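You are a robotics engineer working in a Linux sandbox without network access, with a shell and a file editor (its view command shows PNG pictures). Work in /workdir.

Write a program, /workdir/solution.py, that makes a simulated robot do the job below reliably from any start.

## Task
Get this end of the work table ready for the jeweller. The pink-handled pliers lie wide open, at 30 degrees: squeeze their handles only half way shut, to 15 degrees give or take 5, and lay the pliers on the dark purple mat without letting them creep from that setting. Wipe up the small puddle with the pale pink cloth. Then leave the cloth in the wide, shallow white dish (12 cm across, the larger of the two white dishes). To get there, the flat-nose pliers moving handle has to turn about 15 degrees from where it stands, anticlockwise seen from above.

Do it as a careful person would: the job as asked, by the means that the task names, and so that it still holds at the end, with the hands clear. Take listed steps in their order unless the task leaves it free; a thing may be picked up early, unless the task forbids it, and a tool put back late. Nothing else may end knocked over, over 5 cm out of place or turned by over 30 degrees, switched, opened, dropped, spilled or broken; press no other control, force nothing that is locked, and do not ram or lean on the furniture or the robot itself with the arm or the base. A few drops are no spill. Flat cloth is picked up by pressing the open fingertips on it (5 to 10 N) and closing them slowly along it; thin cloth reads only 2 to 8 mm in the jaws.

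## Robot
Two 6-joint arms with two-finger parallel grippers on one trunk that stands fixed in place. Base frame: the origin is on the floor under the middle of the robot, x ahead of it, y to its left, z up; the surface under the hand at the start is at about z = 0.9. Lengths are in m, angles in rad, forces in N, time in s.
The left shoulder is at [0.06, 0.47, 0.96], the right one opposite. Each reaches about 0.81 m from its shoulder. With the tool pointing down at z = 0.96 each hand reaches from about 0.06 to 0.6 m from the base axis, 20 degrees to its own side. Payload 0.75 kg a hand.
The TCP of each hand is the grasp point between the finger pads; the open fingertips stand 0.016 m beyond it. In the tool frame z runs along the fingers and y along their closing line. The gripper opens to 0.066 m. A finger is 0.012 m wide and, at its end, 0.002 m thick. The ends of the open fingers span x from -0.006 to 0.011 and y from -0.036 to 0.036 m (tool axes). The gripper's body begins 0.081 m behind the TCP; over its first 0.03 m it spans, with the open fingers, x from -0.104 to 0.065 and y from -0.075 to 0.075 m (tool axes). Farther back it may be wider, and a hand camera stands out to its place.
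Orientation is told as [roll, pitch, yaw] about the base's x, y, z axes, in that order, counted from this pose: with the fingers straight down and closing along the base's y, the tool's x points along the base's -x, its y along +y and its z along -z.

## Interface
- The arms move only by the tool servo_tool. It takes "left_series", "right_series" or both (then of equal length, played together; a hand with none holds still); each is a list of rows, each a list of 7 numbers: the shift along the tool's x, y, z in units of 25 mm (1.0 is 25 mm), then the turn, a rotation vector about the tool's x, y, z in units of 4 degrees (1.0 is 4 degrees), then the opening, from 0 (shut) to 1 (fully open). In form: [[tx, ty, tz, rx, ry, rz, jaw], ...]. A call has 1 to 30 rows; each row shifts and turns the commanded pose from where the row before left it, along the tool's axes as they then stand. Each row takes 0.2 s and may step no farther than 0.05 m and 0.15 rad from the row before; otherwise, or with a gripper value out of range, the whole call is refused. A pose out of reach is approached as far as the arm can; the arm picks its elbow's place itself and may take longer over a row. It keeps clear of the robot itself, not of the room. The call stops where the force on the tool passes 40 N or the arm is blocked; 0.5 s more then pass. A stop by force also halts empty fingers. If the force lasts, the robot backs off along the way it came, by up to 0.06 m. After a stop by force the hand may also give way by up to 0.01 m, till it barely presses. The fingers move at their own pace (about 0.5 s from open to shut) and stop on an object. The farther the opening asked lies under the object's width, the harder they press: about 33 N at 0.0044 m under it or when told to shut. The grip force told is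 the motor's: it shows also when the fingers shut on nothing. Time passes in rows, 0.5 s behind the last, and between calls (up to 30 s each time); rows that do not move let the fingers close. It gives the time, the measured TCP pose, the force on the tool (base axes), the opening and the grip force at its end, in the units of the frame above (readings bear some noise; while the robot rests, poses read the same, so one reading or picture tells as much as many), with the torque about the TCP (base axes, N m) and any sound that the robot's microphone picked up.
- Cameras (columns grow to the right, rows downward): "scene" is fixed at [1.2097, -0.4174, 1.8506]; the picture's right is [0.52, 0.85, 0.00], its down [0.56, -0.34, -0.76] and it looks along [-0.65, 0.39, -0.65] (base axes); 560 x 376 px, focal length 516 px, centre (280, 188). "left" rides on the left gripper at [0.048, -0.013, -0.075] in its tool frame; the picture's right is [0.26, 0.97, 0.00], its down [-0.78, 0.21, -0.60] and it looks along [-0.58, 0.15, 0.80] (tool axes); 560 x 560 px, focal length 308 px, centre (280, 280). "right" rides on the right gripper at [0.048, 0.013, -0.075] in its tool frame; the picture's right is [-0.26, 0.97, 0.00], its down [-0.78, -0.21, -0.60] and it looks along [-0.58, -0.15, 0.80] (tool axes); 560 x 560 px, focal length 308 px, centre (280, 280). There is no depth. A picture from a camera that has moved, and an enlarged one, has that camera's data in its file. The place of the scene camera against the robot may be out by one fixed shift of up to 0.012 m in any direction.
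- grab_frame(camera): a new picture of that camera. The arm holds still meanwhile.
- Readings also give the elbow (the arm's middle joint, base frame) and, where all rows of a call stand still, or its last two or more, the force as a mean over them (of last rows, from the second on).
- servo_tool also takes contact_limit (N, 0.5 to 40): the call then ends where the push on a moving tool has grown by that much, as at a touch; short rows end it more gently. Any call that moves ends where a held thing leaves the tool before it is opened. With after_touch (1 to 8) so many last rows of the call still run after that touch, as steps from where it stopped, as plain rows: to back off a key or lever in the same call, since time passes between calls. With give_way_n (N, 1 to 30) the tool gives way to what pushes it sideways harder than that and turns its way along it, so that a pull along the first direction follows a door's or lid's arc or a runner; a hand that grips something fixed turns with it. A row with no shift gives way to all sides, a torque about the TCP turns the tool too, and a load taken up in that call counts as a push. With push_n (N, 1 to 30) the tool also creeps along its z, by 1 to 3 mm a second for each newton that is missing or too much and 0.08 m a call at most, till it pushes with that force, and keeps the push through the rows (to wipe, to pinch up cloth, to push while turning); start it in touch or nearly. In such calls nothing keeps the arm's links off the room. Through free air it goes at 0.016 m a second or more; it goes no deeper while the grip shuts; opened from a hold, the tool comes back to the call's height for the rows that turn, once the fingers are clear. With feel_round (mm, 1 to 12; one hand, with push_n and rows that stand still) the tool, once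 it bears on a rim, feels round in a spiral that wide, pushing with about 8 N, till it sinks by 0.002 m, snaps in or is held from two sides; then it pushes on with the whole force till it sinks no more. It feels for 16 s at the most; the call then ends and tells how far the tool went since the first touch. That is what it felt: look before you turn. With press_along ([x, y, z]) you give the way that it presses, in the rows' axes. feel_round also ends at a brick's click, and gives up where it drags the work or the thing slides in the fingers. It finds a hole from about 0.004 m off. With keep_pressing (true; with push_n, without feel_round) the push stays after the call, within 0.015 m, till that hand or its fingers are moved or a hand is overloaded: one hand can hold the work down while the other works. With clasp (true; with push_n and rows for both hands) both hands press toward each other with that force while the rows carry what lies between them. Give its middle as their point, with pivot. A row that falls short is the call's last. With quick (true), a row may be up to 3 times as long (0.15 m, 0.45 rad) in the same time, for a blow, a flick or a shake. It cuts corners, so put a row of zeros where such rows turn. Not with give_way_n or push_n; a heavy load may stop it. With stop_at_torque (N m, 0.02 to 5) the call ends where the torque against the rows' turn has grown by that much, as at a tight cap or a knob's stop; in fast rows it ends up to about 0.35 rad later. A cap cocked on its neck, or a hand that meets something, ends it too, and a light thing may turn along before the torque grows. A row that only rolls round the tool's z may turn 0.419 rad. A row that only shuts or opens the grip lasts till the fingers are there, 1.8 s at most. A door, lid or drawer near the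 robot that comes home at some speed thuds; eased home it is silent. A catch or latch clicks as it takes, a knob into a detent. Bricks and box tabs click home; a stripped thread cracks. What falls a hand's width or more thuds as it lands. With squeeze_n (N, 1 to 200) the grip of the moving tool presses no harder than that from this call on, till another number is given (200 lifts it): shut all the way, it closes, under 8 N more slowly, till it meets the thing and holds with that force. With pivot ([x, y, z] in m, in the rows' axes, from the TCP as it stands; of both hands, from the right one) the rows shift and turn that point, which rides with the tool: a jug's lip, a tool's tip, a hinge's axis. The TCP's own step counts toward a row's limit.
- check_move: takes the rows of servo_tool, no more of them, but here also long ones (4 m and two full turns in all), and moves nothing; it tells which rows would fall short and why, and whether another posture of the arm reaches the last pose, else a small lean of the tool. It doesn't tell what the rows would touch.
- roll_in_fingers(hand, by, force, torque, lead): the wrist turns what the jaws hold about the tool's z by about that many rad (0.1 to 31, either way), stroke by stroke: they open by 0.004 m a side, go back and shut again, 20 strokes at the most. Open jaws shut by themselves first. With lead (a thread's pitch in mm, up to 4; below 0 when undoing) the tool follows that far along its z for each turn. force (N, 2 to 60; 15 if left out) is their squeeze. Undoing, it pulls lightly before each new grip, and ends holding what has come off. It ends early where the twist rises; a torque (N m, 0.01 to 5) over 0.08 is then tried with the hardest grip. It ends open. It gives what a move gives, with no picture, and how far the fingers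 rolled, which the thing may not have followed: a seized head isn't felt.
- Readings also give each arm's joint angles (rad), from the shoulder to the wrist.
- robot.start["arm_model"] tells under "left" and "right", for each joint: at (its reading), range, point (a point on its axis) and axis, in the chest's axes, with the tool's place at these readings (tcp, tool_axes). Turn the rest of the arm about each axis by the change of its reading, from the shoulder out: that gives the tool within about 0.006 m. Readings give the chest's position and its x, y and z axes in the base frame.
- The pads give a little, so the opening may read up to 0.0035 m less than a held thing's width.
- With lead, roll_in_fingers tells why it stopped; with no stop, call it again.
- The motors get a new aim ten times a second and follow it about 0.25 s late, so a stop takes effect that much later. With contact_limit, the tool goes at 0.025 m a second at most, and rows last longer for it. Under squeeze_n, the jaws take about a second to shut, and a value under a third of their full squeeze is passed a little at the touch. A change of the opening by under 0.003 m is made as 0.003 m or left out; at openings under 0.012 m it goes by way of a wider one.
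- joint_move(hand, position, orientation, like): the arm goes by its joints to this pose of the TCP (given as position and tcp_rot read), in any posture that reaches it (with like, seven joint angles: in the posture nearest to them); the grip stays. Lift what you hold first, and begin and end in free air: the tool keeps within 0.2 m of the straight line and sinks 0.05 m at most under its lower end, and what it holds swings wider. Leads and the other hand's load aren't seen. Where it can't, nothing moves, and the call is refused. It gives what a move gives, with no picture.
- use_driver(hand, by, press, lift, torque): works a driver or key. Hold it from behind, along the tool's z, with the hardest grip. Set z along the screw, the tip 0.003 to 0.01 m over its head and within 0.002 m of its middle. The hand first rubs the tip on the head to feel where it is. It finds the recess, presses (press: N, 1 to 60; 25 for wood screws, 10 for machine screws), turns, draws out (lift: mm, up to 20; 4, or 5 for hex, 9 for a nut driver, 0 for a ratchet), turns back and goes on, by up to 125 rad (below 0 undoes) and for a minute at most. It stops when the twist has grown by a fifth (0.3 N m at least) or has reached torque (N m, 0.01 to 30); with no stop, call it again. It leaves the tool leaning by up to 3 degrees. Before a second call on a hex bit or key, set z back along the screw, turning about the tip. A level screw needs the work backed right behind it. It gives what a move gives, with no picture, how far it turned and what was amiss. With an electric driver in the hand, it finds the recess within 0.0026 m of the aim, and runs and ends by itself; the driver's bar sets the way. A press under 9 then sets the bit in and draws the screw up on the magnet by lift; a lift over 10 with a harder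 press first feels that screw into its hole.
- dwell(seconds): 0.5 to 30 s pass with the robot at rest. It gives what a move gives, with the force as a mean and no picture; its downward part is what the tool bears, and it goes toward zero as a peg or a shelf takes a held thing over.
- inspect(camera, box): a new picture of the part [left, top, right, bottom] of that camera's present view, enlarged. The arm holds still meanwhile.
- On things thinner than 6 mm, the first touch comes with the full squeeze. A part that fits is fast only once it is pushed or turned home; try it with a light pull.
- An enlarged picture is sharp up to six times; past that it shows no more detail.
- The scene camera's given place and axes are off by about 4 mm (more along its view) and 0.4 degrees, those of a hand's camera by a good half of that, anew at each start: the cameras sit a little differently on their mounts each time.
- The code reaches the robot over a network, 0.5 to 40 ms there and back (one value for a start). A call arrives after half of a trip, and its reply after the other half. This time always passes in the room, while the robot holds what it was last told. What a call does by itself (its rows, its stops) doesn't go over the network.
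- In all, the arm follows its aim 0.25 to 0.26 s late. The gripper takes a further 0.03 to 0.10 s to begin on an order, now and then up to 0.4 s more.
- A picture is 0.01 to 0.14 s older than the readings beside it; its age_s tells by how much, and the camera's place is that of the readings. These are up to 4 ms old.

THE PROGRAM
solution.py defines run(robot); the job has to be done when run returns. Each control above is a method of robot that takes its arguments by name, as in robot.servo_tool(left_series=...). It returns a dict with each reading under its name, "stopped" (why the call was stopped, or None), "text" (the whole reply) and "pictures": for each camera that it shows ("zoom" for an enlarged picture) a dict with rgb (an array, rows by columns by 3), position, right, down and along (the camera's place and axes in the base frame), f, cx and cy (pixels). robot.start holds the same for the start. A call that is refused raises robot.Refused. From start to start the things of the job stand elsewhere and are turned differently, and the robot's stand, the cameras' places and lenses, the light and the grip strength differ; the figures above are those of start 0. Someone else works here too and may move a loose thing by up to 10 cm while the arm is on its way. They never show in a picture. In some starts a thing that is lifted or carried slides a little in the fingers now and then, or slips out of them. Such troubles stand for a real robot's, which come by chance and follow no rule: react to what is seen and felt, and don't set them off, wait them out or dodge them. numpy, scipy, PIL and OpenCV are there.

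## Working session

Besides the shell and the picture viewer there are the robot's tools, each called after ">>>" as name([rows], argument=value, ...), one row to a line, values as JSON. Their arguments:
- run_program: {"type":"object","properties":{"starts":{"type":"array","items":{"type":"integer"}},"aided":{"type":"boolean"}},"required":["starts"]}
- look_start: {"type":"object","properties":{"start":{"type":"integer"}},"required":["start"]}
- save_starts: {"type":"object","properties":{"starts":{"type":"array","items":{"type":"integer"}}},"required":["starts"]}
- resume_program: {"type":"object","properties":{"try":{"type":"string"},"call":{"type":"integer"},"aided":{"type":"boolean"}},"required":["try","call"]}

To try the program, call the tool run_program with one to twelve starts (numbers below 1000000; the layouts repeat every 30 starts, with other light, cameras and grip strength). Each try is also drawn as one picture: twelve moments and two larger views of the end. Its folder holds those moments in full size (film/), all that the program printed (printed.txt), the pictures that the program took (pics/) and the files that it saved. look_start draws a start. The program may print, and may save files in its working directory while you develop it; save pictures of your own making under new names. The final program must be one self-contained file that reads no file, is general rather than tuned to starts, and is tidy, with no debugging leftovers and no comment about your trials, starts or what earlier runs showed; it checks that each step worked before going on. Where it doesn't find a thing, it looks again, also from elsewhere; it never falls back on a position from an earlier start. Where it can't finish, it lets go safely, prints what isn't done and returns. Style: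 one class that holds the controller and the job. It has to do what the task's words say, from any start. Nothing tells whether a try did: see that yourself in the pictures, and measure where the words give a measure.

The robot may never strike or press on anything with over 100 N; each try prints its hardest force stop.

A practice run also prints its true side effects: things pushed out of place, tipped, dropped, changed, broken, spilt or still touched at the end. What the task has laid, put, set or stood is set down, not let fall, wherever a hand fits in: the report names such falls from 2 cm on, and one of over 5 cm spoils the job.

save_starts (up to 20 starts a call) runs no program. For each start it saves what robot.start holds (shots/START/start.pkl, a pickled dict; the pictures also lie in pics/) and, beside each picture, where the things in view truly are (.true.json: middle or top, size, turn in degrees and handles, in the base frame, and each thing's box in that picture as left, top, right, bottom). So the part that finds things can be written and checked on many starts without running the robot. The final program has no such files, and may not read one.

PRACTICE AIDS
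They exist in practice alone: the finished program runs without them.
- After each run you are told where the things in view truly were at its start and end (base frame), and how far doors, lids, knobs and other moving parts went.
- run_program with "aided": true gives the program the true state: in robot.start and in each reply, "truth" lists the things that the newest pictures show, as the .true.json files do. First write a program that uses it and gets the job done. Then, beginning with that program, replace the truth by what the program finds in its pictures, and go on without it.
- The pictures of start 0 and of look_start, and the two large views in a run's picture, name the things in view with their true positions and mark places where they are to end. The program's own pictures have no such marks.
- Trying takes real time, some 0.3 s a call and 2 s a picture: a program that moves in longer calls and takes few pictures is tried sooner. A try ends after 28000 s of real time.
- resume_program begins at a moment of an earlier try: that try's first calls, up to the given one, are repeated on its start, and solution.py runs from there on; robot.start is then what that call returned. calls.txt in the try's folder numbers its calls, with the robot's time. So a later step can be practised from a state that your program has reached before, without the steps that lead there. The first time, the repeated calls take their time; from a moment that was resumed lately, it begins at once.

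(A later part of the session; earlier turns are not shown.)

```bash
cd /workdir && cat src/a_head.py
```

```text
"""Half shut the pliers and lay them on the mat, wipe up the puddle, leave the cloth in the dish.

All places are kept in the frame of a table map made from the scene camera. The hands' cameras are
matched to that map, which tells how far each hand truly stands from where its motors say it is.
"""
import heapq

import cv2
import numpy as np
from scipy import ndimage
from scipy.spatial.transform import Rotation

TABLE = 0.9
AREA = (0.2, 0.86, -0.56, 0.6)          # the part of the table plane that is searched: x and y limits
MARGIN = 0.04                           # how far beyond the table's edge it reaches
MIDDLE = np.array([0.47, 0.0, TABLE])   # the middle of what the hands reach
REACH = (0.7, 0.36)                     # no hand can work on the table beyond this x or y
UP = np.array([0.0, 0.0, 1.0])
WOOD = np.array([215.0, 185.0, 140.0], np.float32)   # every picture is balanced to this wood colour

# The robot.
HANDS = ('left', 'right')
DOWN = np.diag([-1.0, 1.0, -1.0])
OPENING = 0.066
JAW_STEP = 0.0031                       # the least change of the opening that the fingers follow
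TIP = 0.016                             # fingertips beyond the TCP
PAD = np.array([0.002, 0.0, 0.011])     # middle of the part of the pads that meets a grip lying on the table
PAD_EDGE = np.array([0.008, 0.0, 0.012])   # its edge on the camera's side
STRETCH = 0.59                          # shoulder to wrist, at most
# Balls (x, y, z, radius) that hold the gripper, in the tool's frame.
HAND_BALLS = np.array([[0, 0.045, -0.105, 0.04], [0, -0.045, -0.105, 0.04], [0.035, 0.04, -0.095, 0.033],
                       [0.035, -0.04, -0.095, 0.033], [-0.075, 0, -0.105, 0.035], [-0.06, 0, -0.145, 0.035],
                       [0.008, 0.04, -0.05, 0.028], [0.008, -0.04, -0.05, 0.028], [0, 0, -0.155, 0.045]])

# The pliers: the middle line of one grip when they are shut, from the pivot toward the grip's end.
GRIP_LINE = np.array([[18.5, 8.4], [30.0, 13.8], [44.0, 19.3], [58.0, 21.4], [87.6, 22.2]]) / 1000
GRIP_HALF_WIDTH = 0.0043
HOLD = np.array([0.0447, 0.016, 0.232])   # the middle of a grip's bend, and the bearing at which it lies between the pads
PLIERS_HALF_HEIGHT = 0.005
HALF_SHUT = np.radians(15)
LEEWAY = np.radians(3.2)                # of the five degrees allowed, what may be used up as seen by a camera
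CARRY = 0.033                           # how high over the table they are carried

MAT = np.array([0.13, 0.10, 0.004])
CLOTH = 0.147
HANG = 0.125                            # height of the fingertips at which the pinched cloth hangs clear of the dish
WET = 0.028                             # the least wetness, as measured below, of a wet place
DROPS = 10                              # so many wet points, 2 mm apart, are no more than a drop or two
DISH_RADIUS, DISH_HEIGHT = 0.061, 0.021

# The ring press, from the foot of its ram: its blue boxes (base, column, head) and rods of balls that hold all of it.
PRESS_BOXES = np.array([[[-0.05, -0.055, 0], [0.05, 0.1, 0.018]], [[-0.018, 0.052, 0], [0.018, 0.092, 0.185]],
                        [[-0.019, -0.02, 0.125], [0.019, 0.09, 0.185]]])
PRESS_RODS = np.array([[[0, 0.072, 0.02, 0.028], [0, 0.072, 0.165, 0.028]], [[0, 0, 0.02, 0.03], [0, 0, 0.165, 0.028]],
                       [[0.03, 0.025, 0.162, 0.012], [0.03, -0.063, 0.405, 0.016]]])


def other(hand):
    return HANDS[1 - HANDS.index(hand)]


def turn(vector):
    return Rotation.from_rotvec(vector).as_matrix()


def rotvec(matrix):
    return Rotation.from_matrix(matrix).as_rotvec()


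def wrap(angle):
    return (angle + np.pi) % (2 * np.pi) - np.pi


def heading(angle):
    return np.array([np.cos(angle), np.sin(angle), 0.0])


def bearing(vector):
    return float(np.arctan2(vector[1], vector[0]))


def unit(vector):
    return vector / (np.linalg.norm(vector, axis=-1, keepdims=True) + 1e-12)


def at_height(point, z):
    return np.array([point[0], point[1], z])


def aim(yaw, lean=0.0, toward=0.0):
    """Tool axes: pointing down and turned by yaw, then with the fingertips swung toward a bearing."""
    return turn(lean * heading(toward - np.pi / 2)) @ turn(yaw * UP) @ DOWN


def swing_and_yaw(axes):
    """The lean (a level rotation vector) and the yaw that make up these tool axes."""
    side = np.cross(-UP, axes[:, 2])
    swing = unit(side) * np.arctan2(np.linalg.norm(side), -axes[2, 2])
    return swing, bearing(-(turn(-swing) @ axes)[:, 0])


def project(view, points):
    """Pixel coordinates (pixel middles are whole numbers) and depth of points in a view."""
    local = (np.asarray(points, float) - view['position']) @ view['axes']
    depth = local[..., 2]
    return local[..., :2] / np.maximum(depth, 1e-3)[..., None] * view['f'] + view['centre'], depth


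def onto_plane(view, pixels, z):
    """Where the rays of these pixels meet the level plane at height z."""
    flat = (np.asarray(pixels, float) - view['centre']) / view['f']
    rays = np.concatenate([flat, np.ones_like(flat[..., :1])], -1) @ view['axes'].T
    return view['position'] + rays * ((z - view['position'][2]) / np.minimum(rays[..., 2:], -1e-3))


def plane_grid(limits, cell, z):
    xs, ys = np.arange(limits[0], limits[1], cell), np.arange(limits[2], limits[3], cell)
    x, y = np.meshgrid(xs, ys, indexing='ij')
    return np.stack([x, y, np.full_like(x, z)], -1)


def around(point, reach):
    return (point[0] - reach, point[0] + reach, point[1] - reach, point[1] + reach)


def from_above(view, grid, steepness=0.3):
    """The view resampled on a level grid, and where that is really seen (not hidden by the black robot)."""
    pixels, depth = project(view, grid)
    height, width = view['image'].shape[:2]
    u, v = (np.clip(pixels[..., k], -9, 2000).astype(np.float32) for k in (0, 1))
    seen = (depth > 0.02) & (u > 1) & (u < width - 2) & (v > 1) & (v < height - 2)
    seen &= cv2.remap(view['hidden'], u, v, cv2.INTER_NEAREST) == 0
    seen &= unit(view['position'] - grid)[..., 2] > steepness
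    return cv2.remap(view['image'], u, v, cv2.INTER_LINEAR) * seen[..., None], seen


def blur(values, sigma, mask=None):
    """Gaussian blur; with a mask, the mean of the masked values only."""
    values = values.astype(np.float32)
    if mask is None:
        return cv2.GaussianBlur(values, (0, 0), sigma)
    weight = mask.astype(np.float32)
    total = cv2.GaussianBlur(weight, (0, 0), sigma) + 1e-6
    if values.ndim == 3:
        weight, total = weight[..., None], total[..., None]
    return cv2.GaussianBlur(values * weight, (0, 0), sigma) / total


def grow(mask, cells):
    """Widen a mask by so many cells, or narrow it if the number is negative."""
    disc = cv2.getStructuringElement(cv2.MORPH_ELLIPSE, (2 * abs(cells) + 1,) * 2)
    return (cv2.dilate if cells > 0 else cv2.erode)(mask.astype(np.uint8), disc) > 0


def pattern(image, seen):
    """The fine pattern of a picture of the table, free of its brightness and contrast."""
    r, g, b = cv2.split(np.log(image + 8))
    layers = cv2.merge([(r + g + b) / 3, 2 * (r - b), 2 * g - r - b])
    band = blur(layers, 1.5, seen) - blur(layers, 4.5, seen)
    strength = np.sqrt(blur((band ** 2).sum(2), 6, seen) + 0.006 ** 2)
    return band * (seen / strength)[..., None].astype(np.float32)


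def grip_lines(pliers):
    """The middle lines of the two grips for pliers given as (x, y, z, bearing of the grips, opening)."""
    lines = []
    for side in (1, -1):
        line = np.c_[GRIP_LINE * [1, side], np.zeros(len(GRIP_LINE))]
        lines.append(pliers[:3] + line @ turn((pliers[3] + side * pliers[4] / 2) * UP).T)
    return lines


def tube(line):
    """An eight-sided tube as thick as a grip along a level line, as a list of convex pieces."""
    angles = np.arange(8)[:, None] * np.pi / 4 + np.pi / 8
    wide, high = np.array([GRIP_HALF_WIDTH, PLIERS_HALF_HEIGHT]) / np.cos(np.pi / 8)
    across = np.cross(UP, unit(np.gradient(line, axis=0)))
    rings = [p + wide * np.cos(angles) * a + high * np.sin(angles) * UP for p, a in zip(line, across)]
    return [np.vstack(pair) for pair in zip(rings, rings[1:])]


def grip_solids(pliers):
    return [piece for line in grip_lines(pliers) for piece in tube(line)]


def shank_solids(pliers):
    return [piece for line in grip_lines(pliers) for piece in tube(np.array([pliers[:3], line[0]]))]


def outline(view, solids, corner, shape):
    """How much of each pixel in a window of the view these convex solids cover."""
    canvas = np.zeros((shape[0] * 3, shape[1] * 3), np.uint8)
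    for solid in solids:
        pixels = np.clip((project(view, solid)[0] - corner) * 3 + 1, -9000, 9000)
        cv2.fillConvexPoly(canvas, cv2.convexHull(np.round(pixels * 16).astype(np.int32)), 255, cv2.LINE_8, 4)
    return cv2.resize(canvas, shape[::-1], interpolation=cv2.INTER_AREA).astype(np.float32) / 255


def fit_outline(view, cover, seen, solids_of, guess, spread, blurs):
    """Adjust the parameters of a shape till its outline matches a soft mask; gives them and the overlap."""
    pixels = project(view, np.vstack(solids_of(guess)))[0]
    margin = int(4 * blurs[0] + 6)
    low = np.clip(pixels.min(0) - margin, 0, cover.shape[::-1]).astype(int)
    high = np.clip(pixels.max(0) + margin, 0, cover.shape[::-1]).astype(int)
    if (high - low).min() < 12:
        return guess, 0.0
    cover, seen = (a[low[1]:high[1], low[0]:high[0]] for a in (cover, seen))
    nudges = np.diag(spread) / 15
    state = np.array(guess, float)

    def drawn(parameters):
        return outline(view, solids_of(parameters), low, cover.shape) * seen

    for sigma in blurs:
        for _ in range(3):
            miss = blur(cover * seen - drawn(state), sigma).ravel()
            slopes = np.stack([blur(drawn(state + d) - drawn(state - d), sigma).ravel() * 7.5 for d in nudges], 1)
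            step = np.linalg.solve(slopes.T @ slopes + 0.3 * np.eye(len(state)),
                                   slopes.T @ miss - 0.3 * (state - guess) / spread)
            state += np.clip(step, -1, 1) * spread
    model = drawn(state)
    near = grow(model > 0.3, 4) & seen
    return state, float(np.minimum(model, cover)[near].sum() / (np.maximum(model, cover)[near].sum() + 20))


def make_view(picture, area=AREA):
    """A picture with its camera, balanced on the wood's colour, and the part of the table plane to search in it."""
    axes = np.stack([picture[name] for name in ('right', 'down', 'along')], 1)
    view = {'position': np.array(picture['position'], float), 'axes': turn(rotvec(axes)), 'f': picture['f'],
            'centre': np.array([picture['cx'], picture['cy']]) - 0.5, 'area': area}
    image = cv2.GaussianBlur(picture['rgb'].astype(np.float32), (0, 0), 0.7)
    rows, columns = np.mgrid[0:image.shape[0]:4, 0:image.shape[1]:4]
    x, y, _ = np.moveaxis(onto_plane(view, np.stack([columns, rows], -1), TABLE), -1, 0)
    colours = image[::4, ::4][(x > area[0]) & (x < area[1]) & (y > area[2]) & (y < area[3])]
    r, g, b = colours.T
    woody = colours[(r > 1.13 * b) & (g > 1.09 * b) & (r > 0.98 * g) & (r > 90)]
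    if len(woody) > 100:
        # A bright picture cuts off the red of wood and cloth; there it is reckoned from the green.
        wood, uncut = np.median(woody, 0), woody[woody[:, 0] < 248]
        redness = np.median(uncut[:, 0] / uncut[:, 1]) if len(uncut) > 100 else WOOD[0] / WOOD[1]
        r, g, b = cv2.split(image)
        cut = (r > 250) & ((g < 243) | (b < 0.85 * g) | (wood[1] > 238))
        image[cut, 0] = np.maximum(r, redness * g)[cut]
        image *= WOOD / [wood[0] if wood[0] < 248 else max(wood[0], redness * wood[1]), wood[1], wood[2]]
    view['image'] = image
    view['hidden'] = grow(grow(image.max(2) < 58, -1), 5).astype(np.uint8)
    return view


def pinkness(image):
    """Red over green, as on the grips; red things with no blue in them don't count."""
    r, g, b = cv2.split(image)
    return np.where(b > 0.9 * g, r - g, np.minimum(r - g, 35))


def find_pliers(view, base=TABLE, guess=None):
    """The pliers in a view, or None: their pose (x, y, z, bearing of the grips, opening), how much farther off
    they are by their size than the view's pose says, how well they fit and what share of them shows."""
    z = base + PLIERS_HALF_HEIGHT
    if guess is None:
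        cell, half = 0.002, 50
        grid = plane_grid(view['area'], cell, z)
        image, seen = from_above(view, grid)
        pink = np.clip((pinkness(image) - 50) / 30, 0, 1)
        evidence = np.pad((pink - 0.3) * seen, half).astype(np.float32)
        best = 25
        for opening in np.radians([0, 10, 20, 30]):
            for angle in np.radians(np.arange(0, 360, 8)):
                shape = np.zeros((2 * half + 1,) * 2, np.float32)
                for line in grip_lines(np.array([0, 0, 0, angle, opening])):
                    cv2.polylines(shape, [np.round(line[:, 1::-1] / cell + half).astype(np.int32)], False, 1, 3)
                _, score, _, (j, i) = cv2.minMaxLoc(cv2.matchTemplate(evidence, shape, cv2.TM_CCORR))
                if score > best:
                    best, guess = score, np.r_[grid[i, j], angle, opening]
        if guess is None:
            return None
    pink = pinkness(view['image'])
    covered = outline(view, grip_solids(guess), np.zeros(2), pink.shape) > 0.5
    if covered.sum() < 20:
        return None
    level = max(np.percentile(pink[grow(covered, 4)], 90), 70)
    cover = np.clip((pink - (level + 30) / 2) / (0.6 * (level - 30)) + 0.5, 0, 1)
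    sight = guess[:3] - view['position']
    per_mm = view['f'] / np.linalg.norm(sight) / 1000

    def pliers_of(state):
        return np.r_[view['position'] + (at_height(state, z) - view['position']) * state[2], state[3:]]

    state, seen = np.r_[guess[:2], 1.0, guess[3:]], view['hidden'] == 0
    for blurs in ([max(1.0, 3 * per_mm), max(0.8, 1.5 * per_mm)], [max(0.7, 0.7 * per_mm)]):
        state, overlap = fit_outline(view, cover, seen, lambda s: grip_solids(pliers_of(s)), state,
                                     np.array([0.006, 0.006, 0.04, 0.15, 0.15]), blurs)
        # Seen from the jaws' side, the steel shanks hide the near ends of the grips.
        if (pliers_of(state)[:3] - view['position']) @ heading(state[3]) > 0:
            seen = seen & (outline(view, shank_solids(pliers_of(state)), np.zeros(2), pink.shape) < 0.5)
    pixels = project(view, np.vstack([np.linspace(line[:-1], line[1:], 5).reshape(-1, 3)
                                      for line in grip_lines(pliers_of(state))]))[0]
    shown = ndimage.map_coordinates((view['hidden'] == 0).astype(float), pixels.T[::-1], order=0).reshape(2, -1)
    if overlap < 0.62 or shown.mean(1).min() < 0.2 or not -0.12 < state[4] < 0.65 or abs(state[2] - 1) > 0.2:
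        return None
    return {'pose': np.r_[state[:2], z, state[3:]], 'scale': state[2], 'overlap': overlap, 'shown': shown.mean()}


def shifted(view, rotation, shift):
    return dict(view, axes=turn(rotation) @ view['axes'], position=view['position'] + shift)


def match_to_map(view, scene_views, search, heaped):
    """Correct a hand camera's pose so that its picture lies on the scene camera's; gives it and the likeness.
< truncated lines 310-324 >
...ene)
            chart[seen] = image[seen]
            charted |= seen
        charted &= grow(chart[..., 0] - chart[..., 2] > 45, int(0.02 / cell))
        known = pattern(chart, charted)
        known_slopes = np.gradient(known, cell, axis=(0, 1))
        smooth = dict(view, image=blur(view['image'], 0.35 * cell * view['f'] / height))
        if cell == 0.004:
            span = int(search / cell)
            scores = cv2.matchTemplate(np.pad(known, ((span, span), (span, span), (0, 0))),
                                       pattern(*flat(smooth)), cv2.TM_CCORR)
            total[3:5] = (np.array(np.unravel_index(scores.argmax(), scores.shape)) - span) * cell
        for _ in range(rounds):
            smooth = shifted(dict(prior, image=smooth['image']), total[:3], total[3:])
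            image, seen = flat(smooth)
            both = grow(seen & charted, -3)
            if both.sum() < 200:
                return prior, 0.0
            own = pattern(image, seen)
            agree, own_power, known_power = cv2.split(blur(
                cv2.merge([(own * known).sum(2), (own ** 2).sum(2), (known ** 2).sum(2)]), 7, both))
            likeness = np.clip(agree / np.sqrt(own_power * known_power + 1e-6), 0, 1)[both]
            rays = grid[both] - smooth['position']
            weight = likeness * unit(rays)[:, 2] ** 2
            # How a seen point slides on the table as the camera turns and shifts.
            moves = np.stack([np.cross(axis, rays) for axis in np.eye(3)]
                             + [np.broadcast_to(axis, rays.shape) for axis in np.eye(3)], -1)
            slides = moves[:, :2] - (rays[:, :2] / rays[:, 2:])[..., None] * moves[:, 2:]
            slopes = np.stack([(a + b)[both] / 2 for a, b in zip(np.gradient(own, cell, axis=(0, 1)), known_slopes)], -1)
            jacobian = ((slopes @ slides) * weight[:, None, None]).reshape(-1, 6)
            miss = ((own - known)[both] * weight[:, None]).ravel()
            pull = np.array([300.0] * 3 + [3000.0] * 3)
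            total += 1.3 * np.linalg.solve(jacobian.T @ jacobian + np.diag(pull), jacobian.T @ miss - pull * total)
    return shifted(prior, total[:3], total[3:]), float(np.average(likeness, weights=unit(rays)[:, 2] ** 4))


def mount_error(view, width):
    """How far a hand's camera (posed in the tool's frame) is from its given place, told by the open fingertips."""
    rows, columns = np.nonzero(view['image'].max(2) < 95)
    dark = np.c_[columns, rows]
    slopes, misses = [], []
    for side in (-1, 1):
        tip = np.array([0.008, side * (width / 2 + 0.0013), 0.015])
        expected = project(view, tip)[0]
        slope = (project(view, tip + 0.001 * np.eye(3))[0] - expected).T
        near = dark[np.linalg.norm(dark - expected, axis=1) < 30]
        if len(near) < 100:
            return None
        found = near[np.argsort(near @ slope @ [1, 0, 1])[-20:]].mean(0)
        if np.linalg.norm(found - expected) > 22:
            return None
        slopes.append(slope)
        misses.append(found - expected)
    return -np.linalg.lstsq(np.vstack(slopes), np.concatenate(misses), rcond=None)[0] / 1000


def span_across_grips(opening, along):
    """How wide the pliers are across their grips, so far behind the pivot."""
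    line = grip_lines(np.array([0, 0, 0, 0, opening]))[0]
    edge = line + GRIP_HALF_WIDTH * np.cross(UP, unit(np.gradient(line, axis=0)))
    return 2 * float(np.interp(along, edge[:, 0], edge[:, 1]))


def box(low, high):
    return np.array([[x, y, z] for x in (low[0], high[0]) for y in (low[1], high[1]) for z in (low[2], high[2])])


def blobs(mask):
    """The connected parts of a mask, the largest first."""
    labels, count = ndimage.label(mask)
    sizes = ndimage.sum(mask, labels, range(1, count + 1))
    return [labels == index + 1 for index in np.argsort(sizes)[::-1][:8]]


def tints(image):
    """Red over green and blue over green, which shade leaves nearly alone."""
    r, g, b = cv2.split(image + 4)
    return r / g, b / g


def cloth_colour(image):
    red, blue = tints(image)
    return (red > 1.07) & (red < 1.4) & (blue > 0.94) & (blue < 1.03 * red) & (image[..., 1] > 60)


def spread_out(view, mask, z, cell=0.002):
    """A mask of a view laid on the level plane at height z, cleared of specks; also its grid and what is seen."""
    grid = plane_grid(view['area'], cell, z)
    flat, seen = from_above(dict(view, image=cv2.merge([mask.astype(np.float32)] * 3)), grid)
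    return grow(grow(flat[..., 0] > 0.5, -2), 2), grid, seen


def blurs_for(view, point):
    per_mm = view['f'] / np.linalg.norm(view['position'] - point) / 1000
    return [max(1.5, 5 * per_mm), max(0.8, 1.5 * per_mm)]


def find_mat(view, guess=None):
    """The mat as (x, y, z of its top, bearing of its long side), or None. With a guess, a part of it is enough."""
    red, blue = tints(view['image'])
    sure = (blue > 1.22) & (blue > 1.08 * red) & (red > 1.0)
    purple = np.clip((blue - 1.03) / 0.3 + 0.5, 0, 1) * grow(sure, 3)
    flat, grid, _ = spread_out(view, sure, TABLE + MAT[2])
    parts = blobs(grow(grow(flat, 6), -6))
    share = parts[0].sum() * 0.002 ** 2 / (MAT[0] * MAT[1]) if parts else 0.0
    if not (0.6 if guess is None else 0.2) < share < 1.5:
        return None
    (x, y), _, angle = cv2.minAreaRect(grid[parts[0]][:, :2].astype(np.float32))
    if guess is None:
        starts = [[x, y, np.radians(angle + quarter)] for quarter in (0, 90)]
    else:
        starts = [guess[[0, 1, 3]]] + [[x, y, guess[3] + turned] for turned in (0, 0.6, -0.6)]
    blurs = blurs_for(view, [x, y, TABLE])
    steel = (purple < 0.5) & (red - blue < 0.1) & grow(sure, int(2 * blurs[0]))
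    seen = (view['hidden'] == 0) & ~grow(pinkness(view['image']) > 60, 2) & ~steel
    slab = box(-MAT / 2, MAT / 2)
    best, mat = 0.75, None
    for state in np.array(starts):
        for sigmas in ([1.5 * blurs[0]], blurs):
            state, overlap = fit_outline(view, purple, seen,
                                         lambda s: [at_height(s, TABLE + MAT[2] / 2) + slab @ turn(s[2] * UP).T],
                                         state, np.array([0.012, 0.012, 0.15]), sigmas)
        fit = np.array([state[0], state[1], TABLE + MAT[2], state[2]])
        score = overlap * (inside_mat(fit, grid[parts[0]]) > -0.004).mean()
        if score > best:
            best, mat = score + 0.02, fit
        if best > 0.95:
            break
    return mat


def find_cloth(view, base=TABLE):
    """The cloth in a view, or None: its middle, its outline on the table and what share of its edge shows."""
    mask, z = cloth_colour(view['image']), base
    for _ in range(2):
        flat, grid, seen = spread_out(view, mask, z)
        parts = blobs(grow(grow(flat, 6), -6))
        if not parts or parts[0].sum() * 0.002 ** 2 < 0.07 * CLOTH ** 2:
            return None
        hull = cv2.convexHull(grid[parts[0]][:, :2].astype(np.float32))
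        moments = cv2.moments(hull)
        # The less table it covers, the higher it is heaped.
        z = base + 0.025 * np.clip(1.3 - 1.5 * moments['m00'] / CLOTH ** 2, 0, 1)
    edge = grow(parts[0], 3) & ~parts[0]
    return {'middle': np.array([moments['m10'] / moments['m00'], moments['m01'] / moments['m00'], base]),
            'outline': hull[:, 0], 'shown': seen[edge].mean(), 'height': 2 * (z - base)}


def cloth_overlap(view, cloth):
    """How well a view agrees with the outline that the cloth had in an earlier one."""
    flat, grid, seen = spread_out(dict(view, area=around(cloth['middle'], 0.14)), cloth_colour(view['image']),
                                  cloth['middle'][2] + cloth['height'] / 2)
    seen &= (grid[..., 0] > view['area'][0] + MARGIN) & (grid[..., 1] > view['area'][2] + MARGIN)
    corners = np.round((cloth['outline'] - grid[0, 0, :2])[:, ::-1] / 0.002).astype(np.int32)
    expected = cv2.fillConvexPoly(np.zeros(flat.shape, np.uint8), corners, 1) > 0
    return (flat & expected & seen).sum() / (((flat | expected) & seen).sum() + 1)


def wetness(view, limits):
    """Points of the table, how much darker and less yellow than the wood round them they look, and which are bare.
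    The grain, which is darker and more yellow, cancels out."""
    grid = plane_grid(limits, 0.002, TABLE)
    image, seen = from_above(view, grid)
    red, blue = tints(image)
    woody = seen & (red > 1.03) & (red < 1.3) & (blue > 0.66) & (blue < 0.92)
    glints = seen & (image[..., 1] > WOOD[1]) & (red < 1.1) & (blue > 0.8) & (blue < 1.02)
    glints &= ~grow(grow(glints & ~woody, -4), 8)
    bare = grow(woody | glints, -4)
    level = np.log(blue) - 0.4 * np.log(image[..., 1] + 4)
    dry = bare & ~grow(level - blur(level, 20, bare) > 0.03, 2)
    return grid, blur(np.minimum(level - blur(level, 12, dry), 0.12), 1.0, bare) * bare, bare


def find_puddle(view):
    """The points of the table that the puddle covers, or None. Unlike a shadow, it has dry wood round most of it.
    The table's right end is left out, as the shaded wooden side below it looks wet."""
    near, far, right, left = view['area']
    grid, wet, bare = wetness(view, (near + 0.05, min(far, REACH[0]), right + 0.14, min(left, REACH[1])))
    best, points = 0.6, None
    for level in (WET, 1.7 * WET):
        dry = np.pad(bare & (wet < 0.7 * level), 7)
        for part in blobs(grow(grow(grow(wet > level, 3), -8), 5)):
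            border = grow(np.pad(part, 7), 7) & ~grow(np.pad(part, 7), 3)
            area = part.sum() * 0.002 ** 2
            even = (wet[part] > 0.9 * level).mean() * (1 - 0.5 * (wet[part] > 0.119).mean())
            score = dry[border].mean() * even * min(1.0, area / 0.0016) ** 2 * (area < 0.008)
            if score > best:
                best, points = score, grid[part]
    return points


def find_drops(view, middle):
    """The points that are still wet round a place on the table; None if the place doesn't show well."""
    grid, wet, bare = wetness(view, around(middle, 0.15))
    distance = np.linalg.norm(grid - middle, axis=-1)
    if bare[distance < 0.04].mean() < 0.85:
        return None
    return grid[grow(grow(wet > 1.2 * WET, -1), 1) & (distance < 0.08)]


def dish_solid(x, y, scale=1.0):
    ring = np.array([heading(angle) for angle in np.arange(24) * np.pi / 12]) * DISH_RADIUS * scale
    return [x, y, TABLE] + np.vstack([ring + DISH_HEIGHT * UP, 0.65 * ring])


def find_dish(view, near=None):
    """The middle of the wide white dish's bottom, or None. The cloth may hide all but its rim."""
    red, blue = tints(view['image'])
    white = (red < 1.09) & (blue > 0.85) & (blue < 1.08) & (view['image'][..., 1] > 70)
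    view = dict(view, hidden=view['hidden'] | grow(grow(cloth_colour(view['image']), -2), 6))
    flat, grid, seen = spread_out(view, white, TABLE + DISH_HEIGHT, 0.002)
    radii = np.hypot(*np.mgrid[-42:43, -42:43]) * 0.002 / DISH_RADIUS
    rim, outside = (cv2.filter2D(np.where(flat, 1.0, -1.0) * seen, -1, ring / ring.sum(), borderType=cv2.BORDER_CONSTANT)
                    for ring in (abs(radii - 0.8) < 0.15, abs(radii - 1.22) < 0.12))
    scores = (rim - outside) * (rim > 0.15) * (grid[..., 0] < REACH[0] + 0.03)
    if near is not None:
        scores *= np.linalg.norm((grid - near)[..., :2], axis=-1) < 0.125
    best, dish = 0.88, None
    for _ in range(3):
        spot = grid[np.unravel_index(scores.argmax(), scores.shape)]
        if scores.max() < 0.6:
            break
        scores *= np.linalg.norm(grid - spot, axis=-1) > 0.06
        state, overlap = fit_outline(view, white.astype(np.float32), view['hidden'] == 0, lambda s: [dish_solid(*s)],
                                     np.r_[spot[:2], 1.0], np.array([0.01, 0.01, 0.06]), blurs_for(view, spot))
        if overlap > best and abs(state[2] - 1) < 0.12 and np.linalg.norm(state[:2] - spot[:2]) < 0.015:
            best, dish = overlap, np.array([state[0], state[1], TABLE + 0.004])
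    return dish


def cloth_in_dish(view, dish):
    """Whether the cloth shows in the dish, with hardly any of it hanging over the rim."""
    cloth = find_cloth(view, dish[2])
    if cloth is None or np.linalg.norm(cloth['middle'] - dish) > 0.035:
        return False
    solid = dish_solid(*dish[:2], 1.1)
    room = outline(view, [np.vstack([solid, solid[24:] + 0.06 * UP])], np.zeros(2), view['hidden'].shape) > 0.5
    parts = [part for part in blobs(grow(grow(cloth_colour(view['image']), -1), 1)) if (part & room).any()]
    return bool(parts) and room[np.any(parts, axis=0)].mean() > 0.92


def find_press(view):
    """The foot of the ram of the blue press, the one tall thing near the work, which stands square; or None."""
    red, blue = tints(view['image'])
    cover = ((blue > 1.45 * red) & (red < 1.0) & (view['image'] @ [-1, 0, 1] > 22)).astype(np.float32)
    inner = np.vstack([box(*np.linspace(low, high, 7)[[k, -1 - k]]) for low, high in PRESS_BOXES for k in (1, 2)])
    spots = plane_grid(np.add(view['area'], [0.1, 0, 0.1, 0]), 0.008, TABLE).reshape(-1, 1, 3)
    pixels, depth = project(view, spots + inner)
    u, v = (np.clip(pixels[..., k], -9, 2000).astype(np.float32) for k in (0, 1))
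    scores = (cv2.remap(blur(cover, 2), u, v, cv2.INTER_LINEAR) * (depth > 0.05)).mean(1)
    if scores.max() < 0.42:
        return None
    spot = spots[scores.argmax(), 0]
    state, overlap = fit_outline(view, cover, (cover > 0) | (view['hidden'] == 0) & (abs(red - blue) > 0.15),
                                 lambda s: [at_height(s, TABLE) + box(*limits) for limits in PRESS_BOXES],
                                 spot[:2], np.array([0.012, 0.012]), blurs_for(view, spot))
    return at_height(state, TABLE) if overlap > 0.55 else None


def find_table(view):
    """The area to search, cut back to the table's near edge and its right end, with a margin for what overhangs."""
    red, blue = tints(view['image'])
    flat, grid, _ = spread_out(view, (red > 1.07) & (blue < 0.84), TABLE, 0.004)
    x, y, _ = grid[blobs(flat)[0]].T
    return x.min() - MARGIN, AREA[1], y.min() - MARGIN, AREA[3]


def find_room(view, shoulders):
    """A bare place for the heaped cloth that both arms reach as easily as may be."""
    red, blue = tints(view['image'])
    bare, grid, _ = spread_out(view, (red > 1.03) & (blue > 0.66) & (blue < 0.88) | grow(cloth_colour(view['image']), 3),
                               TABLE)
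    room = ndimage.distance_transform_edt(np.pad(bare, 1))[1:-1, 1:-1] * 0.002
    cost = np.max([np.linalg.norm(grid - shoulder, axis=-1) for shoulder in shoulders], 0) + 4 * np.maximum(0.08 - room, 0)
    return grid[np.unravel_index(cost.argmin(), cost.shape)]


def inside_mat(mat, points):
    """How far points lie inside the mat's edge (below zero: outside)."""
    local = (np.asarray(points)[..., :3] - mat[:3]) @ turn(mat[3] * UP)
    return (MAT[:2] / 2 - np.abs(local[..., :2])).min(-1)


def pliers_middle(pliers):
    return pliers[:3] + 0.022 * heading(pliers[3])
```

```bash
cd /workdir && cat src/d_cloth.py src/e_job.py src/dev.py exp.py; cat lg.sh; cat res.py; cat t45.py
```

```text
    # ---- the cloth

    def holder(self):
        return next((hand for hand in HANDS if not self.holds_nothing(hand)), None)

    def whole_cloth(self, view, near=None):
        """The cloth in a view that shows most of its edge, on whatever it lies; or None."""
        area = np.array([self.area[0] + MARGIN, REACH[0] + 0.08, self.area[2] + MARGIN, REACH[1] + 0.08])
        if near is not None:
            area = np.clip(around(near, 0.19), area[[0, 0, 2, 2]], area[[1, 1, 3, 3]])
        view = dict(view, area=area)
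        cloth = find_cloth(view)
        if cloth is not None and self.dish is not None and np.linalg.norm(cloth['middle'] - self.dish) < DISH_RADIUS:
            cloth = find_cloth(view, self.dish[2])
        self.log('   cloth', cloth and (cloth['middle'] * 1000, round(cloth['shown'], 2), round(cloth['height'] * 1000)), TC(self))
        return cloth if cloth is not None and cloth['shown'] > 0.6 else None

    def upright_over(self, hand, spot):
        """The cost and the tool axes for taking up or putting down the cloth at a spot."""
        return self.stance(hand, [spot + 0.01 * UP, spot + HANG * UP], most=60)

    def pinch_cloth(self, hand):
        """Press the open fingertips on the middle of the cloth, shut them slowly and lift it."""
        self.rise(hand, 0.08)
        self.set_jaw(hand, OPENING)
        for distance in (0.16, 0.22, 0.19):
            spot = self.cloth['middle']
            self.travel(hand, *self.viewpoint(hand, spot, distance))
            self.cloth = self.whole_cloth(self.look(hand), spot) or self.whole_cloth(self.map[-1], spot) or self.cloth
            if hand in self.located and np.linalg.norm(self.cloth['middle'] - spot) < 0.04:
                break
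        spot = self.cloth['middle']
        axes = self.upright_over(hand, spot)[1]
        if axes is None:
            return
        hover = spot + (0.025 + self.cloth['height']) * UP - TIP * axes[:, 2]
        self.travel(hand, hover, axes, step=0.02)
        self.settle(hand, hover, axes, 0.004)
        overlap = cloth_overlap(self.hand_view(hand), self.cloth)
        self.log('   overlap', round(overlap, 2), TC(self))
        show(self, hand, 'hover')
        if overlap < 0.6:
            self.rise(hand, 0.1)
            return
        if self.cloth['height'] > 0.02:
            self.set_jaw(hand, 0.046)
        self.touch_down(hand, spot[2])
        self.play(hand, [self.command[hand]] * 4, **self.pushing(hand, 7))
        self.set_jaw(hand, 0.0, rows=12, **self.pushing(hand, 7))
        show(self, hand, 'pinched')
        self.rise(hand, HANG + TIP)
        show(self, hand, 'lifted')

    def hang_over(self, hand, spot):
        """Bring the hanging cloth over a spot."""
        axes = self.upright_over(hand, spot)[1]
        if axes is None:
            raise RuntimeError(f'the {hand} hand cannot reach {np.round(spot[:2], 2)}')
        position = spot + HANG * UP - TIP * axes[:, 2]
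        if not self.travel(hand, position, axes, step=0.025):
            self.settle(hand, position, axes, 0.004)

    def put_cloth_down(self, hand, spot):
        """Lower the hanging cloth till it lies in a heap, let it go and draw the hand back."""
        above, axes = self.pose(hand)
        position = spot + 0.034 * UP - TIP * axes[:, 2]
        self.go(hand, position, axes, step=0.008)
        self.settle(hand, position, axes, 0.004)
        show(self, hand, 'lowered')
        self.set_jaw(hand, 0.04, rows=6)
        self.nudge(hand, -0.03 * axes[:, 2], step=0.008)
        self.go(hand, above, axes, step=0.015)
        self.cloth = dict(self.cloth, middle=spot)
        self.park(hand)

    def put_cloth_aside(self):
        """Free the hand that holds the cloth, if one does."""
        if self.holder():
            self.hang_over(self.holder(), self.room)
        if self.holder():
            self.put_cloth_down(self.holder(), self.room)

    def take_cloth(self, hand):
        """Get the cloth into this hand, by way of the other hand and the table if need be."""
        for _ in range(8):
            if self.holder() == hand:
                return
            self.put_cloth_aside()
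            self.cloth = self.seek('cloth', self.whole_cloth, self.cloth and self.cloth['middle'])
            spot = self.cloth['middle']
            bearable = 1.1 if np.linalg.norm(spot - self.room) > 0.04 else np.inf
            self.pinch_cloth(hand if self.upright_over(hand, spot)[0] < bearable else self.nearer_hand(spot))
        raise RuntimeError('the cloth cannot be picked up')

    def wiping_stance(self, hand, wet):
        return self.stance(hand, [wet.mean(0) + 0.026 * heading(k * np.pi / 2) for k in range(4)], most=48)

    def wipe(self, hand, wet):
        """Set the cloth down beside the wet place, slide it in and rub in circles."""
        middle, axes = wet.mean(0), self.wiping_stance(hand, wet)[1]
        if axes is None:
            raise RuntimeError('the puddle is out of reach')
        side = bearing(self.cloth['middle'] - middle)
        start = middle + 0.075 * heading(side)
        self.travel(hand, start + HANG * UP - TIP * axes[:, 2], axes, step=0.02)
        if self.holder() and not self.go(hand, start + 0.02 * UP - TIP * axes[:, 2], axes, step=0.01):
            self.touch_down(hand, TABLE)
            if self.pose(hand)[0][2] < TABLE - 0.005:
                raise RuntimeError('there is no table under the cloth')
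            show(self, hand, 'wipe start')
            circles = [middle + (0.018 if k < 8 else 0.03) * heading(side + np.pi + k * np.pi / 4) for k in range(19)]
            self.slide(hand, circles + [middle + 0.03 * heading(side)], 4)
            show(self, hand, 'wipe end')
        self.rise(hand, HANG + TIP)
        self.cloth = dict(self.cloth, middle=start)

    def drops(self, view):
        return find_drops(view, self.puddle.mean(0))

    def dry_table(self):
        """Wipe up the puddle, and again what a look shows to be left of it."""
        self.survey_again()
        wet = self.puddle
        for wipes in range(1, 5):
            costs = {hand: self.wiping_stance(hand, wet)[0] for hand in HANDS}
            stower = self.nearer_hand(self.dish)
            hand = stower if costs[stower] < 0.7 else min(HANDS, key=costs.get)
            self.log('wipe costs', costs)
            self.take_cloth(hand)
            self.wipe(hand, wet)
            wet = None
            if self.holder() == stower:
                self.hang_over(stower, self.room)
                wet = self.drops(self.scene_view(self.puddle.mean(0), 0.17))
            if wet is None:
                self.put_cloth_aside()
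                wet = self.seek('place of the puddle', self.drops, self.puddle.mean(0))
            self.log('DROPS', len(wet) * 0.04, wet.mean(0) * 1000 if len(wet) else '')
            if len(wet) < DROPS * wipes:
                return
        raise RuntimeError('the table is still wet')

    def near_dish(self, view):
        dish = find_dish(view, self.dish)
        self.log('   dish', None if dish is None else dish * 1000, TD(self))
        return dish

    def hang_over_dish(self, hand):
        """Bring the cloth over the dish, following that if it has been moved; tells whether it hangs there."""
        for _ in range(4):
            self.hang_over(hand, self.dish)
            aimed, seen = self.dish, self.near_dish(self.scene_view(self.dish, 0.19))
            if seen is None:
                self.hang_over(hand, self.room)
                seen = self.near_dish(self.scene_view(aimed, 0.19))
                if seen is None:
                    return False
                self.hang_over(hand, seen)
            self.dish = seen
            if np.linalg.norm(seen - aimed) < 0.012 or not self.holder():
                break
        return self.holder() == hand

    def stow_cloth(self):
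        """Lay the cloth in the dish, till a look with the hands clear shows it there."""
        for _ in range(5):
            hand = self.nearer_hand(self.dish)
            self.take_cloth(hand)
            if self.hang_over_dish(hand):
                self.put_cloth_down(hand, self.dish)
            self.put_cloth_aside()
            if self.cloth_stowed():
                return
        raise RuntimeError('the cloth does not lie well in the dish')

    def cloth_stowed(self):
        def judge(view):
            dish = self.near_dish(view)
            return None if dish is None else (dish, cloth_in_dish(view, dish))

        self.dish, inside = self.seek('dish', judge, self.dish)
        self.log('STOWED', inside, TC(self))
        return inside

    # ---- the job

    def survey(self):
        """Draw the arms in, map the table and find the press, which the arms have to keep clear of."""
        self.area = find_table(self.map[0])
        for hand in HANDS:
            self.park(hand)
            self.set_jaw(hand, OPENING)
        self.map = [self.scene_view()]
        self.map.append(self.scene_view(MIDDLE, 0.26))
        self.puddle = find_puddle(self.map[1])
        press = find_press(self.map[0])
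        for outward in (-0.9, -0.4, -0.1, -0.6):
            if press is None:
                self.travel('left', self.tucked('left', outward, 0.24)[0], aim(outward, 0.2, outward))
                press = find_press(self.look('left'))
        if press is None:
            raise RuntimeError('the press, which stands in the way of the left arm, cannot be found')
        self.obstacles = np.vstack([np.linspace(*rod, 10) for rod in PRESS_RODS]) + np.r_[press, 0]
        self.log('press', press * 1000)
        self.park('left')

    def survey_again(self):
        """With the pliers out of the way, map the table anew and find the puddle, the dish and room for the cloth."""
        for hand in HANDS:
            self.park(hand)
        self.map[1:] = [self.scene_view(MIDDLE, 0.26)]
        self.room = find_room(self.scene_view(), list(self.shoulder.values()))
        puddle = find_puddle(self.map[1])
        if puddle is not None:
            self.puddle = puddle
        elif self.puddle is None:
            self.puddle = self.seek('puddle', find_puddle)
        self.dish = self.seek('dish', find_dish)
        self.log('puddle', self.puddle.mean(0) * 1000, len(self.puddle) * 0.04, 'dish', self.dish * 1000, 'room', self.room * 1000)

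    def let_go(self):
        """Set down what a hand holds and draw the hands up."""
        for hand in HANDS:
            if not self.holds_nothing(hand):
                self.touch_down(hand, TABLE)
                self.ease_jaw(hand, 0.031)
            self.rise(hand, 0.15)

    def work(self):
        """Take the steps in their order, each of which checks its result, and tell what is left undone."""
        steps = [(self.tend_pliers, 'laying the pliers half shut on the mat'),
                 (self.dry_table, 'wiping up the puddle'),
                 (self.stow_cloth, 'leaving the cloth in the dish'),
                 (self.check_pliers, 'making sure that the pliers still lie half shut on the mat')]
        try:
            self.survey()
            while steps:
                self.ckpt(steps[0][0].__name__)
                steps[0][0]()
                steps.pop(0)
            for hand in HANDS:
                self.park(hand)
        except Exception as trouble:
            self.log(__import__('traceback').format_exc())
            print(f'Stopped: {trouble}. Not done: {"; ".join(name for _, name in steps) or "drawing the arms in"}.')
            self.let_go()
        else:
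            print('Done: the pliers lie half shut on the mat, the table is dry and the cloth is in the dish.')


def run(robot):
    Job(robot).work()


import pickle as _pk
np.set_printoptions(precision=1, suppress=True, linewidth=200)
_LOG = []
_TXT = open('dev.txt', 'w')
def _log(self, *a):
    print(f"[{self.state['time_s']:.0f}s #{len(_LOG)}]", *a, file=_TXT, flush=True)
Job.log = _log
class _Rec:
    def __init__(s, r): s.r = r; s.start = r.start; s.Refused = r.Refused; _LOG.append(('start', {}, dict(r.start)))
    def __getattr__(s, n):
        def f(**k):
            rep = getattr(s.r, n)(**k); _LOG.append((n, k, rep))
            if rep.get('stopped'): print('      STOP', len(_LOG) - 1, n, rep['stopped'], file=_TXT, flush=True)
            return rep
        return f
def T(job, name, key='centre'):
    for n, k, rep in reversed(_LOG):
        for o in rep.get('truth', []):
            if o['name'] == name and key in o: return o
def show(job, h, tag=''):
    p, R = job.pose(h); sw, yaw = swing_and_yaw(R); s = job.state
    m = T(job, 'flat-nose pliers moving handle'); b = T(job, 'flat-nose pliers')
    job.log(tag, 'p', p * 1000, 'swing', np.degrees(sw[:2]), 'yaw %.1f' % np.degrees(yaw), 'F', s[h + '_ft_force'], 'w %.1f g %.1f' % (job.width(h) * 1000, s[h + '_grip_force']),
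            '' if m is None or b is None else f"TRUE piv {m['pivot']} open {m['now']} yaw {b['yaw']} tilt {b['tilt']}")
def pl(p): return 'None' if p is None else f"{p[0] * [1000, 1000, 1000, 57.3, 57.3]} q={p[1]:.2f}"
def _ckpt(self, name):
    self.log('CKPT', name, 'call', len(_LOG) - 1)
    _pk.dump({k: v for k, v in self.__dict__.items() if k != 'robot'}, open(f'ckpt_{name}.pkl', 'wb'))
Job.ckpt = _ckpt
def resumed(robot, run, name):
    j = Job(robot); st = dict(robot.start)
    j.__dict__.update(_pk.load(open(f'/workdir/runs/{run}/ckpt_{name}.pkl', 'rb'))); j.state.update(st)
    return j
def C(j):
    c = T(j, 'polishing cloth')
    return {k: c[k] for k in c if k not in ('name', 'box', 'corners')}
def run(robot):
    try:
        main(_Rec(robot))
    finally:
        _pk.dump(_LOG, open('log.pkl', 'wb'))
def TP(j):
    m = T(j, 'flat-nose pliers moving handle'); b = T(j, 'flat-nose pliers')
    return '' if m is None or b is None else f"TRUE {m['pivot']} open {m['now']} yaw {b['yaw']} tilt {b['tilt']}"
def TM(j):
    m = T(j, 'bead mat', 'yaw')
    return '' if m is None else f"TRUE {m.get('centre') or m.get('top')} {m['yaw']}"
def TC(j):
    m = T(j, 'polishing cloth', 'name')
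    return '' if m is None else f"TRUE {m.get('centre') or m.get('top')} {m.get('size')}"
def TD(j):
    m = T(j, 'drip dish', 'name')
    return '' if m is None else f"TRUE {m.get('centre') or m.get('top')}"
def main(robot):
    Job(robot).work()
# compact log view: lg.sh RUN [from-pattern]
sed -E -e 's/np.float64\(([-0-9.e]*)\)/\1/g' -e 's/array\((\[[^]]*\])\)/\1/g' -e 's/ F \[[^]]*\]//' -e 's/  */ /g' -e 's/\[ /[/g' -e 's/^\[[0-9]*s /[/' runs/$1/dev.txt | awk -v p="${2:-.}" '$0~p{f=1} f' | grep -v "touch:\|close_in\|sink\|squeezed\|glide"
import sys,glob,re
n=sys.argv[1]
for d in sorted(glob.glob(f'/workdir/runs/{n}_start*'),key=lambda d:int(d.split('start')[-1])):
    t=open(d+'/dev.txt').read()
    lo=[a+('' if b=='True' else '!') for a,b in re.findall(r'look \w+ ([\d.]+) (\w+)',t)]
    print(d.split('/')[-1],'tend',' '.join(a+('M' if b=='True' else '') for a,b in re.findall(r'TEND \w+ ([-\d.]+) (\w+)',t)),'| land',''.join(x[0] for x in re.findall(r'landed (\w+)',t)),'aside',' '.join(re.findall(r'aside (\S+)',t)),'drawn',len(re.findall('drawn',t)),'pinch',len(re.findall('pinched',t)),'drops',re.findall(r'DROPS ([\d.]{1,4})',t),'stow',''.join(x[0] for x in re.findall(r'STOWED (\w+)',t)),'lost',len(re.findall('STOP.*left the tool',t)),'otherstops',len([s for s in re.findall('STOP.*',t) if 'left the tool' not in s]),'looks',len(lo),[x for x in lo if '!' in x],'EXC' if 'Traceback' in t else '')
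# true camera error of a hand picture from the true pliers + mat
import util, numpy as np, cv2, pickle, sys, re
from scipy.optimize import least_squares
exec(open('src/a_head.py').read())
def true_error(L,i):
    p=L[i][2]['pictures']['right']; v=make_view(p)
    def T(n,key):
        for m,k,r in L[:i+1][::-1]:
            for o in r.get('truth',[]):
                if o['name']==n and key in o: return o
    h=T('flat-nose pliers moving handle','pivot'); b=T('flat-nose pliers','yaw'); m=T('bead mat','top')
    red,blue=tints(v['image']); seen=v['hidden']==0
    pink=np.clip((pinkness(v['image'])-50)/30,0,1); sure=(blue>1.22)&(blue>1.08*red)&(red>1); purple=np.clip((blue-1.03)/.3+.5,0,1)*grow(sure,3)
    cover=np.maximum(pink,purple)
    pl=np.r_[h['pivot'],np.radians(b['yaw']+180-h['now']/2),np.radians(h['now'])]
    sol=grip_solids(pl)+[np.array(m['top'])-[0,0,.002]+box(-MAT/2,MAT/2)@turn(np.radians(m['yaw'])*UP).T]
    s=np.zeros(6); sc=np.array([.1]*3+[.02]*3)
    for sig in (25,12,6,3,1.5):
        f=lambda s: np.r_[blur((outline(shifted(v,s[:3]*sc[:3],s[3:]*sc[3:]),sol,np.zeros(2),cover.shape)-cover)*seen,sig)[::3,::3].ravel(),0.2*s]
        for _ in range(4):
            J=np.stack([(f(s+d)-f(s-d))/.06 for d in np.eye(6)*.03],1); s=s-np.clip(np.linalg.lstsq(J,f(s),rcond=None)[0],-.4,.4)
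    o=outline(shifted(v,s[:3]*sc[:3],s[3:]*sc[3:]),sol,np.zeros(2),cover.shape)*seen
    return np.degrees(s[:3]*sc[:3]).round(1),(s[3:]*sc[3:]*1000).round(1),round(float(np.minimum(o,cover).sum()/np.maximum(o,cover*seen).sum()),2),int((purple*seen).sum())
for run in sys.argv[1:]:
    L=util.log(run); t=open(f'runs/{run}/dev.txt').read()
    m=re.search(r'#(\d+)\] look right (.*)',t)
    print(run,re.sub(' +',' ',m.group(2)),'| TRUE',*true_error(L,int(m.group(1))-2))
```

```bash
cd /workdir && sed -n 305,328p src/a_head.py; grep -h "look" runs/033_start72/dev.txt | cut -c1-150 | head -30; cat util.py | head -60; ls runs | tail -30 | tr '\n' ' '
```

```text
    return dict(view, axes=turn(rotation) @ view['axes'], position=view['position'] + shift)


def match_to_map(view, scene_views, search, heaped):
    """Correct a hand camera's pose so that its picture lies on the scene camera's; gives it and the likeness.
    Once the cloth is heaped it is left out, as it then looks different from each side."""
    def flat(source):
        image, seen = from_above(source, grid)
        return image, seen & ~grow(cloth_colour(image) & heaped, int(0.008 / cell))

    prior = view
    height = view['position'][2] - TABLE
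    middle = view['position'] + at_height(view['axes'][:, 2], 0) * height * 0.8
    total, likeness = np.zeros(6), 0.0
    finest = float(np.clip(height / 130, 0.0011, 0.002))
    for cell, rounds in ((0.004, 7), ((0.004 * finest) ** 0.5, 5), (finest, 4)):
        grid = plane_grid(around(middle, 1.15 * height + search), cell, TABLE)
        chart, charted = np.zeros(grid.shape, np.float32), np.zeros(grid.shape[:2], bool)
        for scene in scene_views:
            image, seen = flat(scene)
            chart[seen] = image[seen]
            charted |= seen
        charted &= grow(chart[..., 0] - chart[..., 2] > 45, int(0.02 / cell))
        known = pattern(chart, charted)
[20s #15] look right 0.42 False error [-6.2 -3.2  5.3] [10.7  1.7 -7.3]
[76s #65] look right 0.33 False error [-0.5  2.9  3.1] [ 14.5  -1.6 -10.4]
[80s #69] look right 0.47 False error [-6.8 -3.5  6. ] [11.7  2.6 -9.5]
[101s #89] look right 0.43 False error [-6.6 -3.2  6.6] [ 13.2   3.6 -10.8]
[105s #93] look right 0.6 False error [-7.4 -5.7  5.8] [ 9.5  3.4 -5.1]
[130s #113] look right 0.45 False error [-6.8 -3.3  6.3] [ 13.3   4.  -11.7]
[134s #117] look right 0.45 False error [-6.7 -3.3  6.2] [12.5  2.8 -8.2]
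[152s #135] look right 0.43 False error [-6.1 -3.3  6.2] [12.1  3.  -7. ]
[157s #139] look right 0.43 False error [-6.  -3.6  6.2] [12.2  2.4 -7.3]
[188s #173] look right 0.43 False error [-6.6 -2.9  6.3] [ 12.9   2.6 -11.2]
[192s #177] look right 0.62 False error [-6.9 -5.8  5.6] [ 9.9  2.3 -3.3]
[214s #199] look right 0.44 False error [-6.3 -3.2  6.1] [ 13.5   3.  -11.6]
[217s #203] look right 0.45 False error [-6.1 -3.4  6.3] [12.3  1.9 -8.2]
[238s #223] look right 0.43 False error [-6.5 -2.6  6.2] [ 13.3   2.8 -12.5]
[242s #227] look right 0.6 False error [-6.9 -5.3  5.6] [10.9  1.7 -5.5]
[267s #248] look right 0.43 False error [-6.2 -3.1  6.1] [ 13.8   2.4 -11.4]
[271s #252] look right 0.45 False error [-5.8 -3.6  6.2] [11.9  1.3 -7.5]
[294s #275] look right 0.43 False error [-6.2 -2.9  6.2] [ 13.3   2.5 -11. ]
[298s #279] look right 0.45 False error [-5.6 -3.4  5.8] [12.3  1.5 -9. ]
[324s #306] look right 0.43 False error [-6.  -3.4  6.1] [ 11.9   2.3 -11.3]
[328s #310] look right 0.44 False error [-5.7 -3.4  5.8] [11.4  0.8 -8.5]
[352s #335] look right 0.42 False error [-5.9 -3.4  6.2] [ 11.6   1.9 -10.9]
[356s #339] look right 0.61 False error [-6.5 -5.2  5.2] [ 9.9  0.8 -5.5]
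[383s #363] look right 0.42 False error [-6.3 -3.3  6.5] [ 12.9   2.3 -11.3]
import pickle, json, numpy as np, cv2
def load(s): return pickle.load(open(f'/workdir/shots/{s}/start.pkl','rb'))
def truth(s,cam='scene'): return json.load(open(f'/workdir/shots/{s}/pics/000_{cam}.true.json'))['things']
def save(name,rgb): cv2.imwrite('/workdir/v/'+name, cv2.cvtColor(np.ascontiguousarray(rgb),cv2.COLOR_RGB2BGR))
def grid(ims,n):
    h=max(i.shape[0] for i in ims); w=max(i.shape[1] for i in ims)
    rows=(len(ims)+n-1)//n
    out=np.zeros((rows*h,n*w,3),np.uint8)
    for k,i in enumerate(ims):
        out[(k//n)*h:(k//n)*h+i.shape[0],(k%n)*w:(k%n)*w+i.shape[1]]=i
    return out
def proj(pic, P):
    d = np.asarray(P, float) - pic['position']
    z = d @ pic['along']
    return np.stack([pic['cx'] + pic['f'] * (d @ pic['right']) / z, pic['cy'] + pic['f'] * (d @ pic['down']) / z], -1)
def rect(pic, c, ang, half, res, z):
    n=int(2*half/res)
    a=(np.arange(n)+0.5)*res-half
    U,V=np.meshgrid(a,-a)
    P=np.stack([c[0]+U*np.cos(ang)-V*np.sin(ang), c[1]+U*np.sin(ang)+V*np.cos(ang), np.full_like(U,z)],-1)
    q=proj(pic,P).astype(np.float32)-0.5
    return cv2.remap(pic['rgb'],q[...,0],q[...,1],cv2.INTER_LINEAR)
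def log(run): return pickle.load(open(f'/workdir/runs/{run}/log.pkl','rb'))
def sheet(run, name='a.png', n=4, w=400, sel=None, first=0, last=10**9):
    L=log(run); ims=[]
    for i,(m,k,r) in enumerate(L):
        if m in('grab_frame','inspect') and first<=i<=last and (sel is None or sel(i,m,k)):
            p=list(r['pictures'].values())[-1]['rgb']
            s=w/max(p.shape[:2]); p=cv2.resize(p,None,fx=s,fy=s,interpolation=cv2.INTER_AREA).copy()
            cv2.putText(p,str(i),(4,18),0,0.6,(255,0,0),2); ims.append(p)
    save(name,grid(ims,n))
029_start27 029_start28 029_start29 030_start11 030_start16 030_start9 031_start16 031_start9 032_start21 032_start23 032_start32 032_start33 032_start35 032_start36 032_start37 032_start38 032_start41 032_start42 033_start101 033_start43 033_start44 033_start46 033_start48 033_start51 033_start55 033_start67 033_start72 033_start74 033_start79 033_start80 
```

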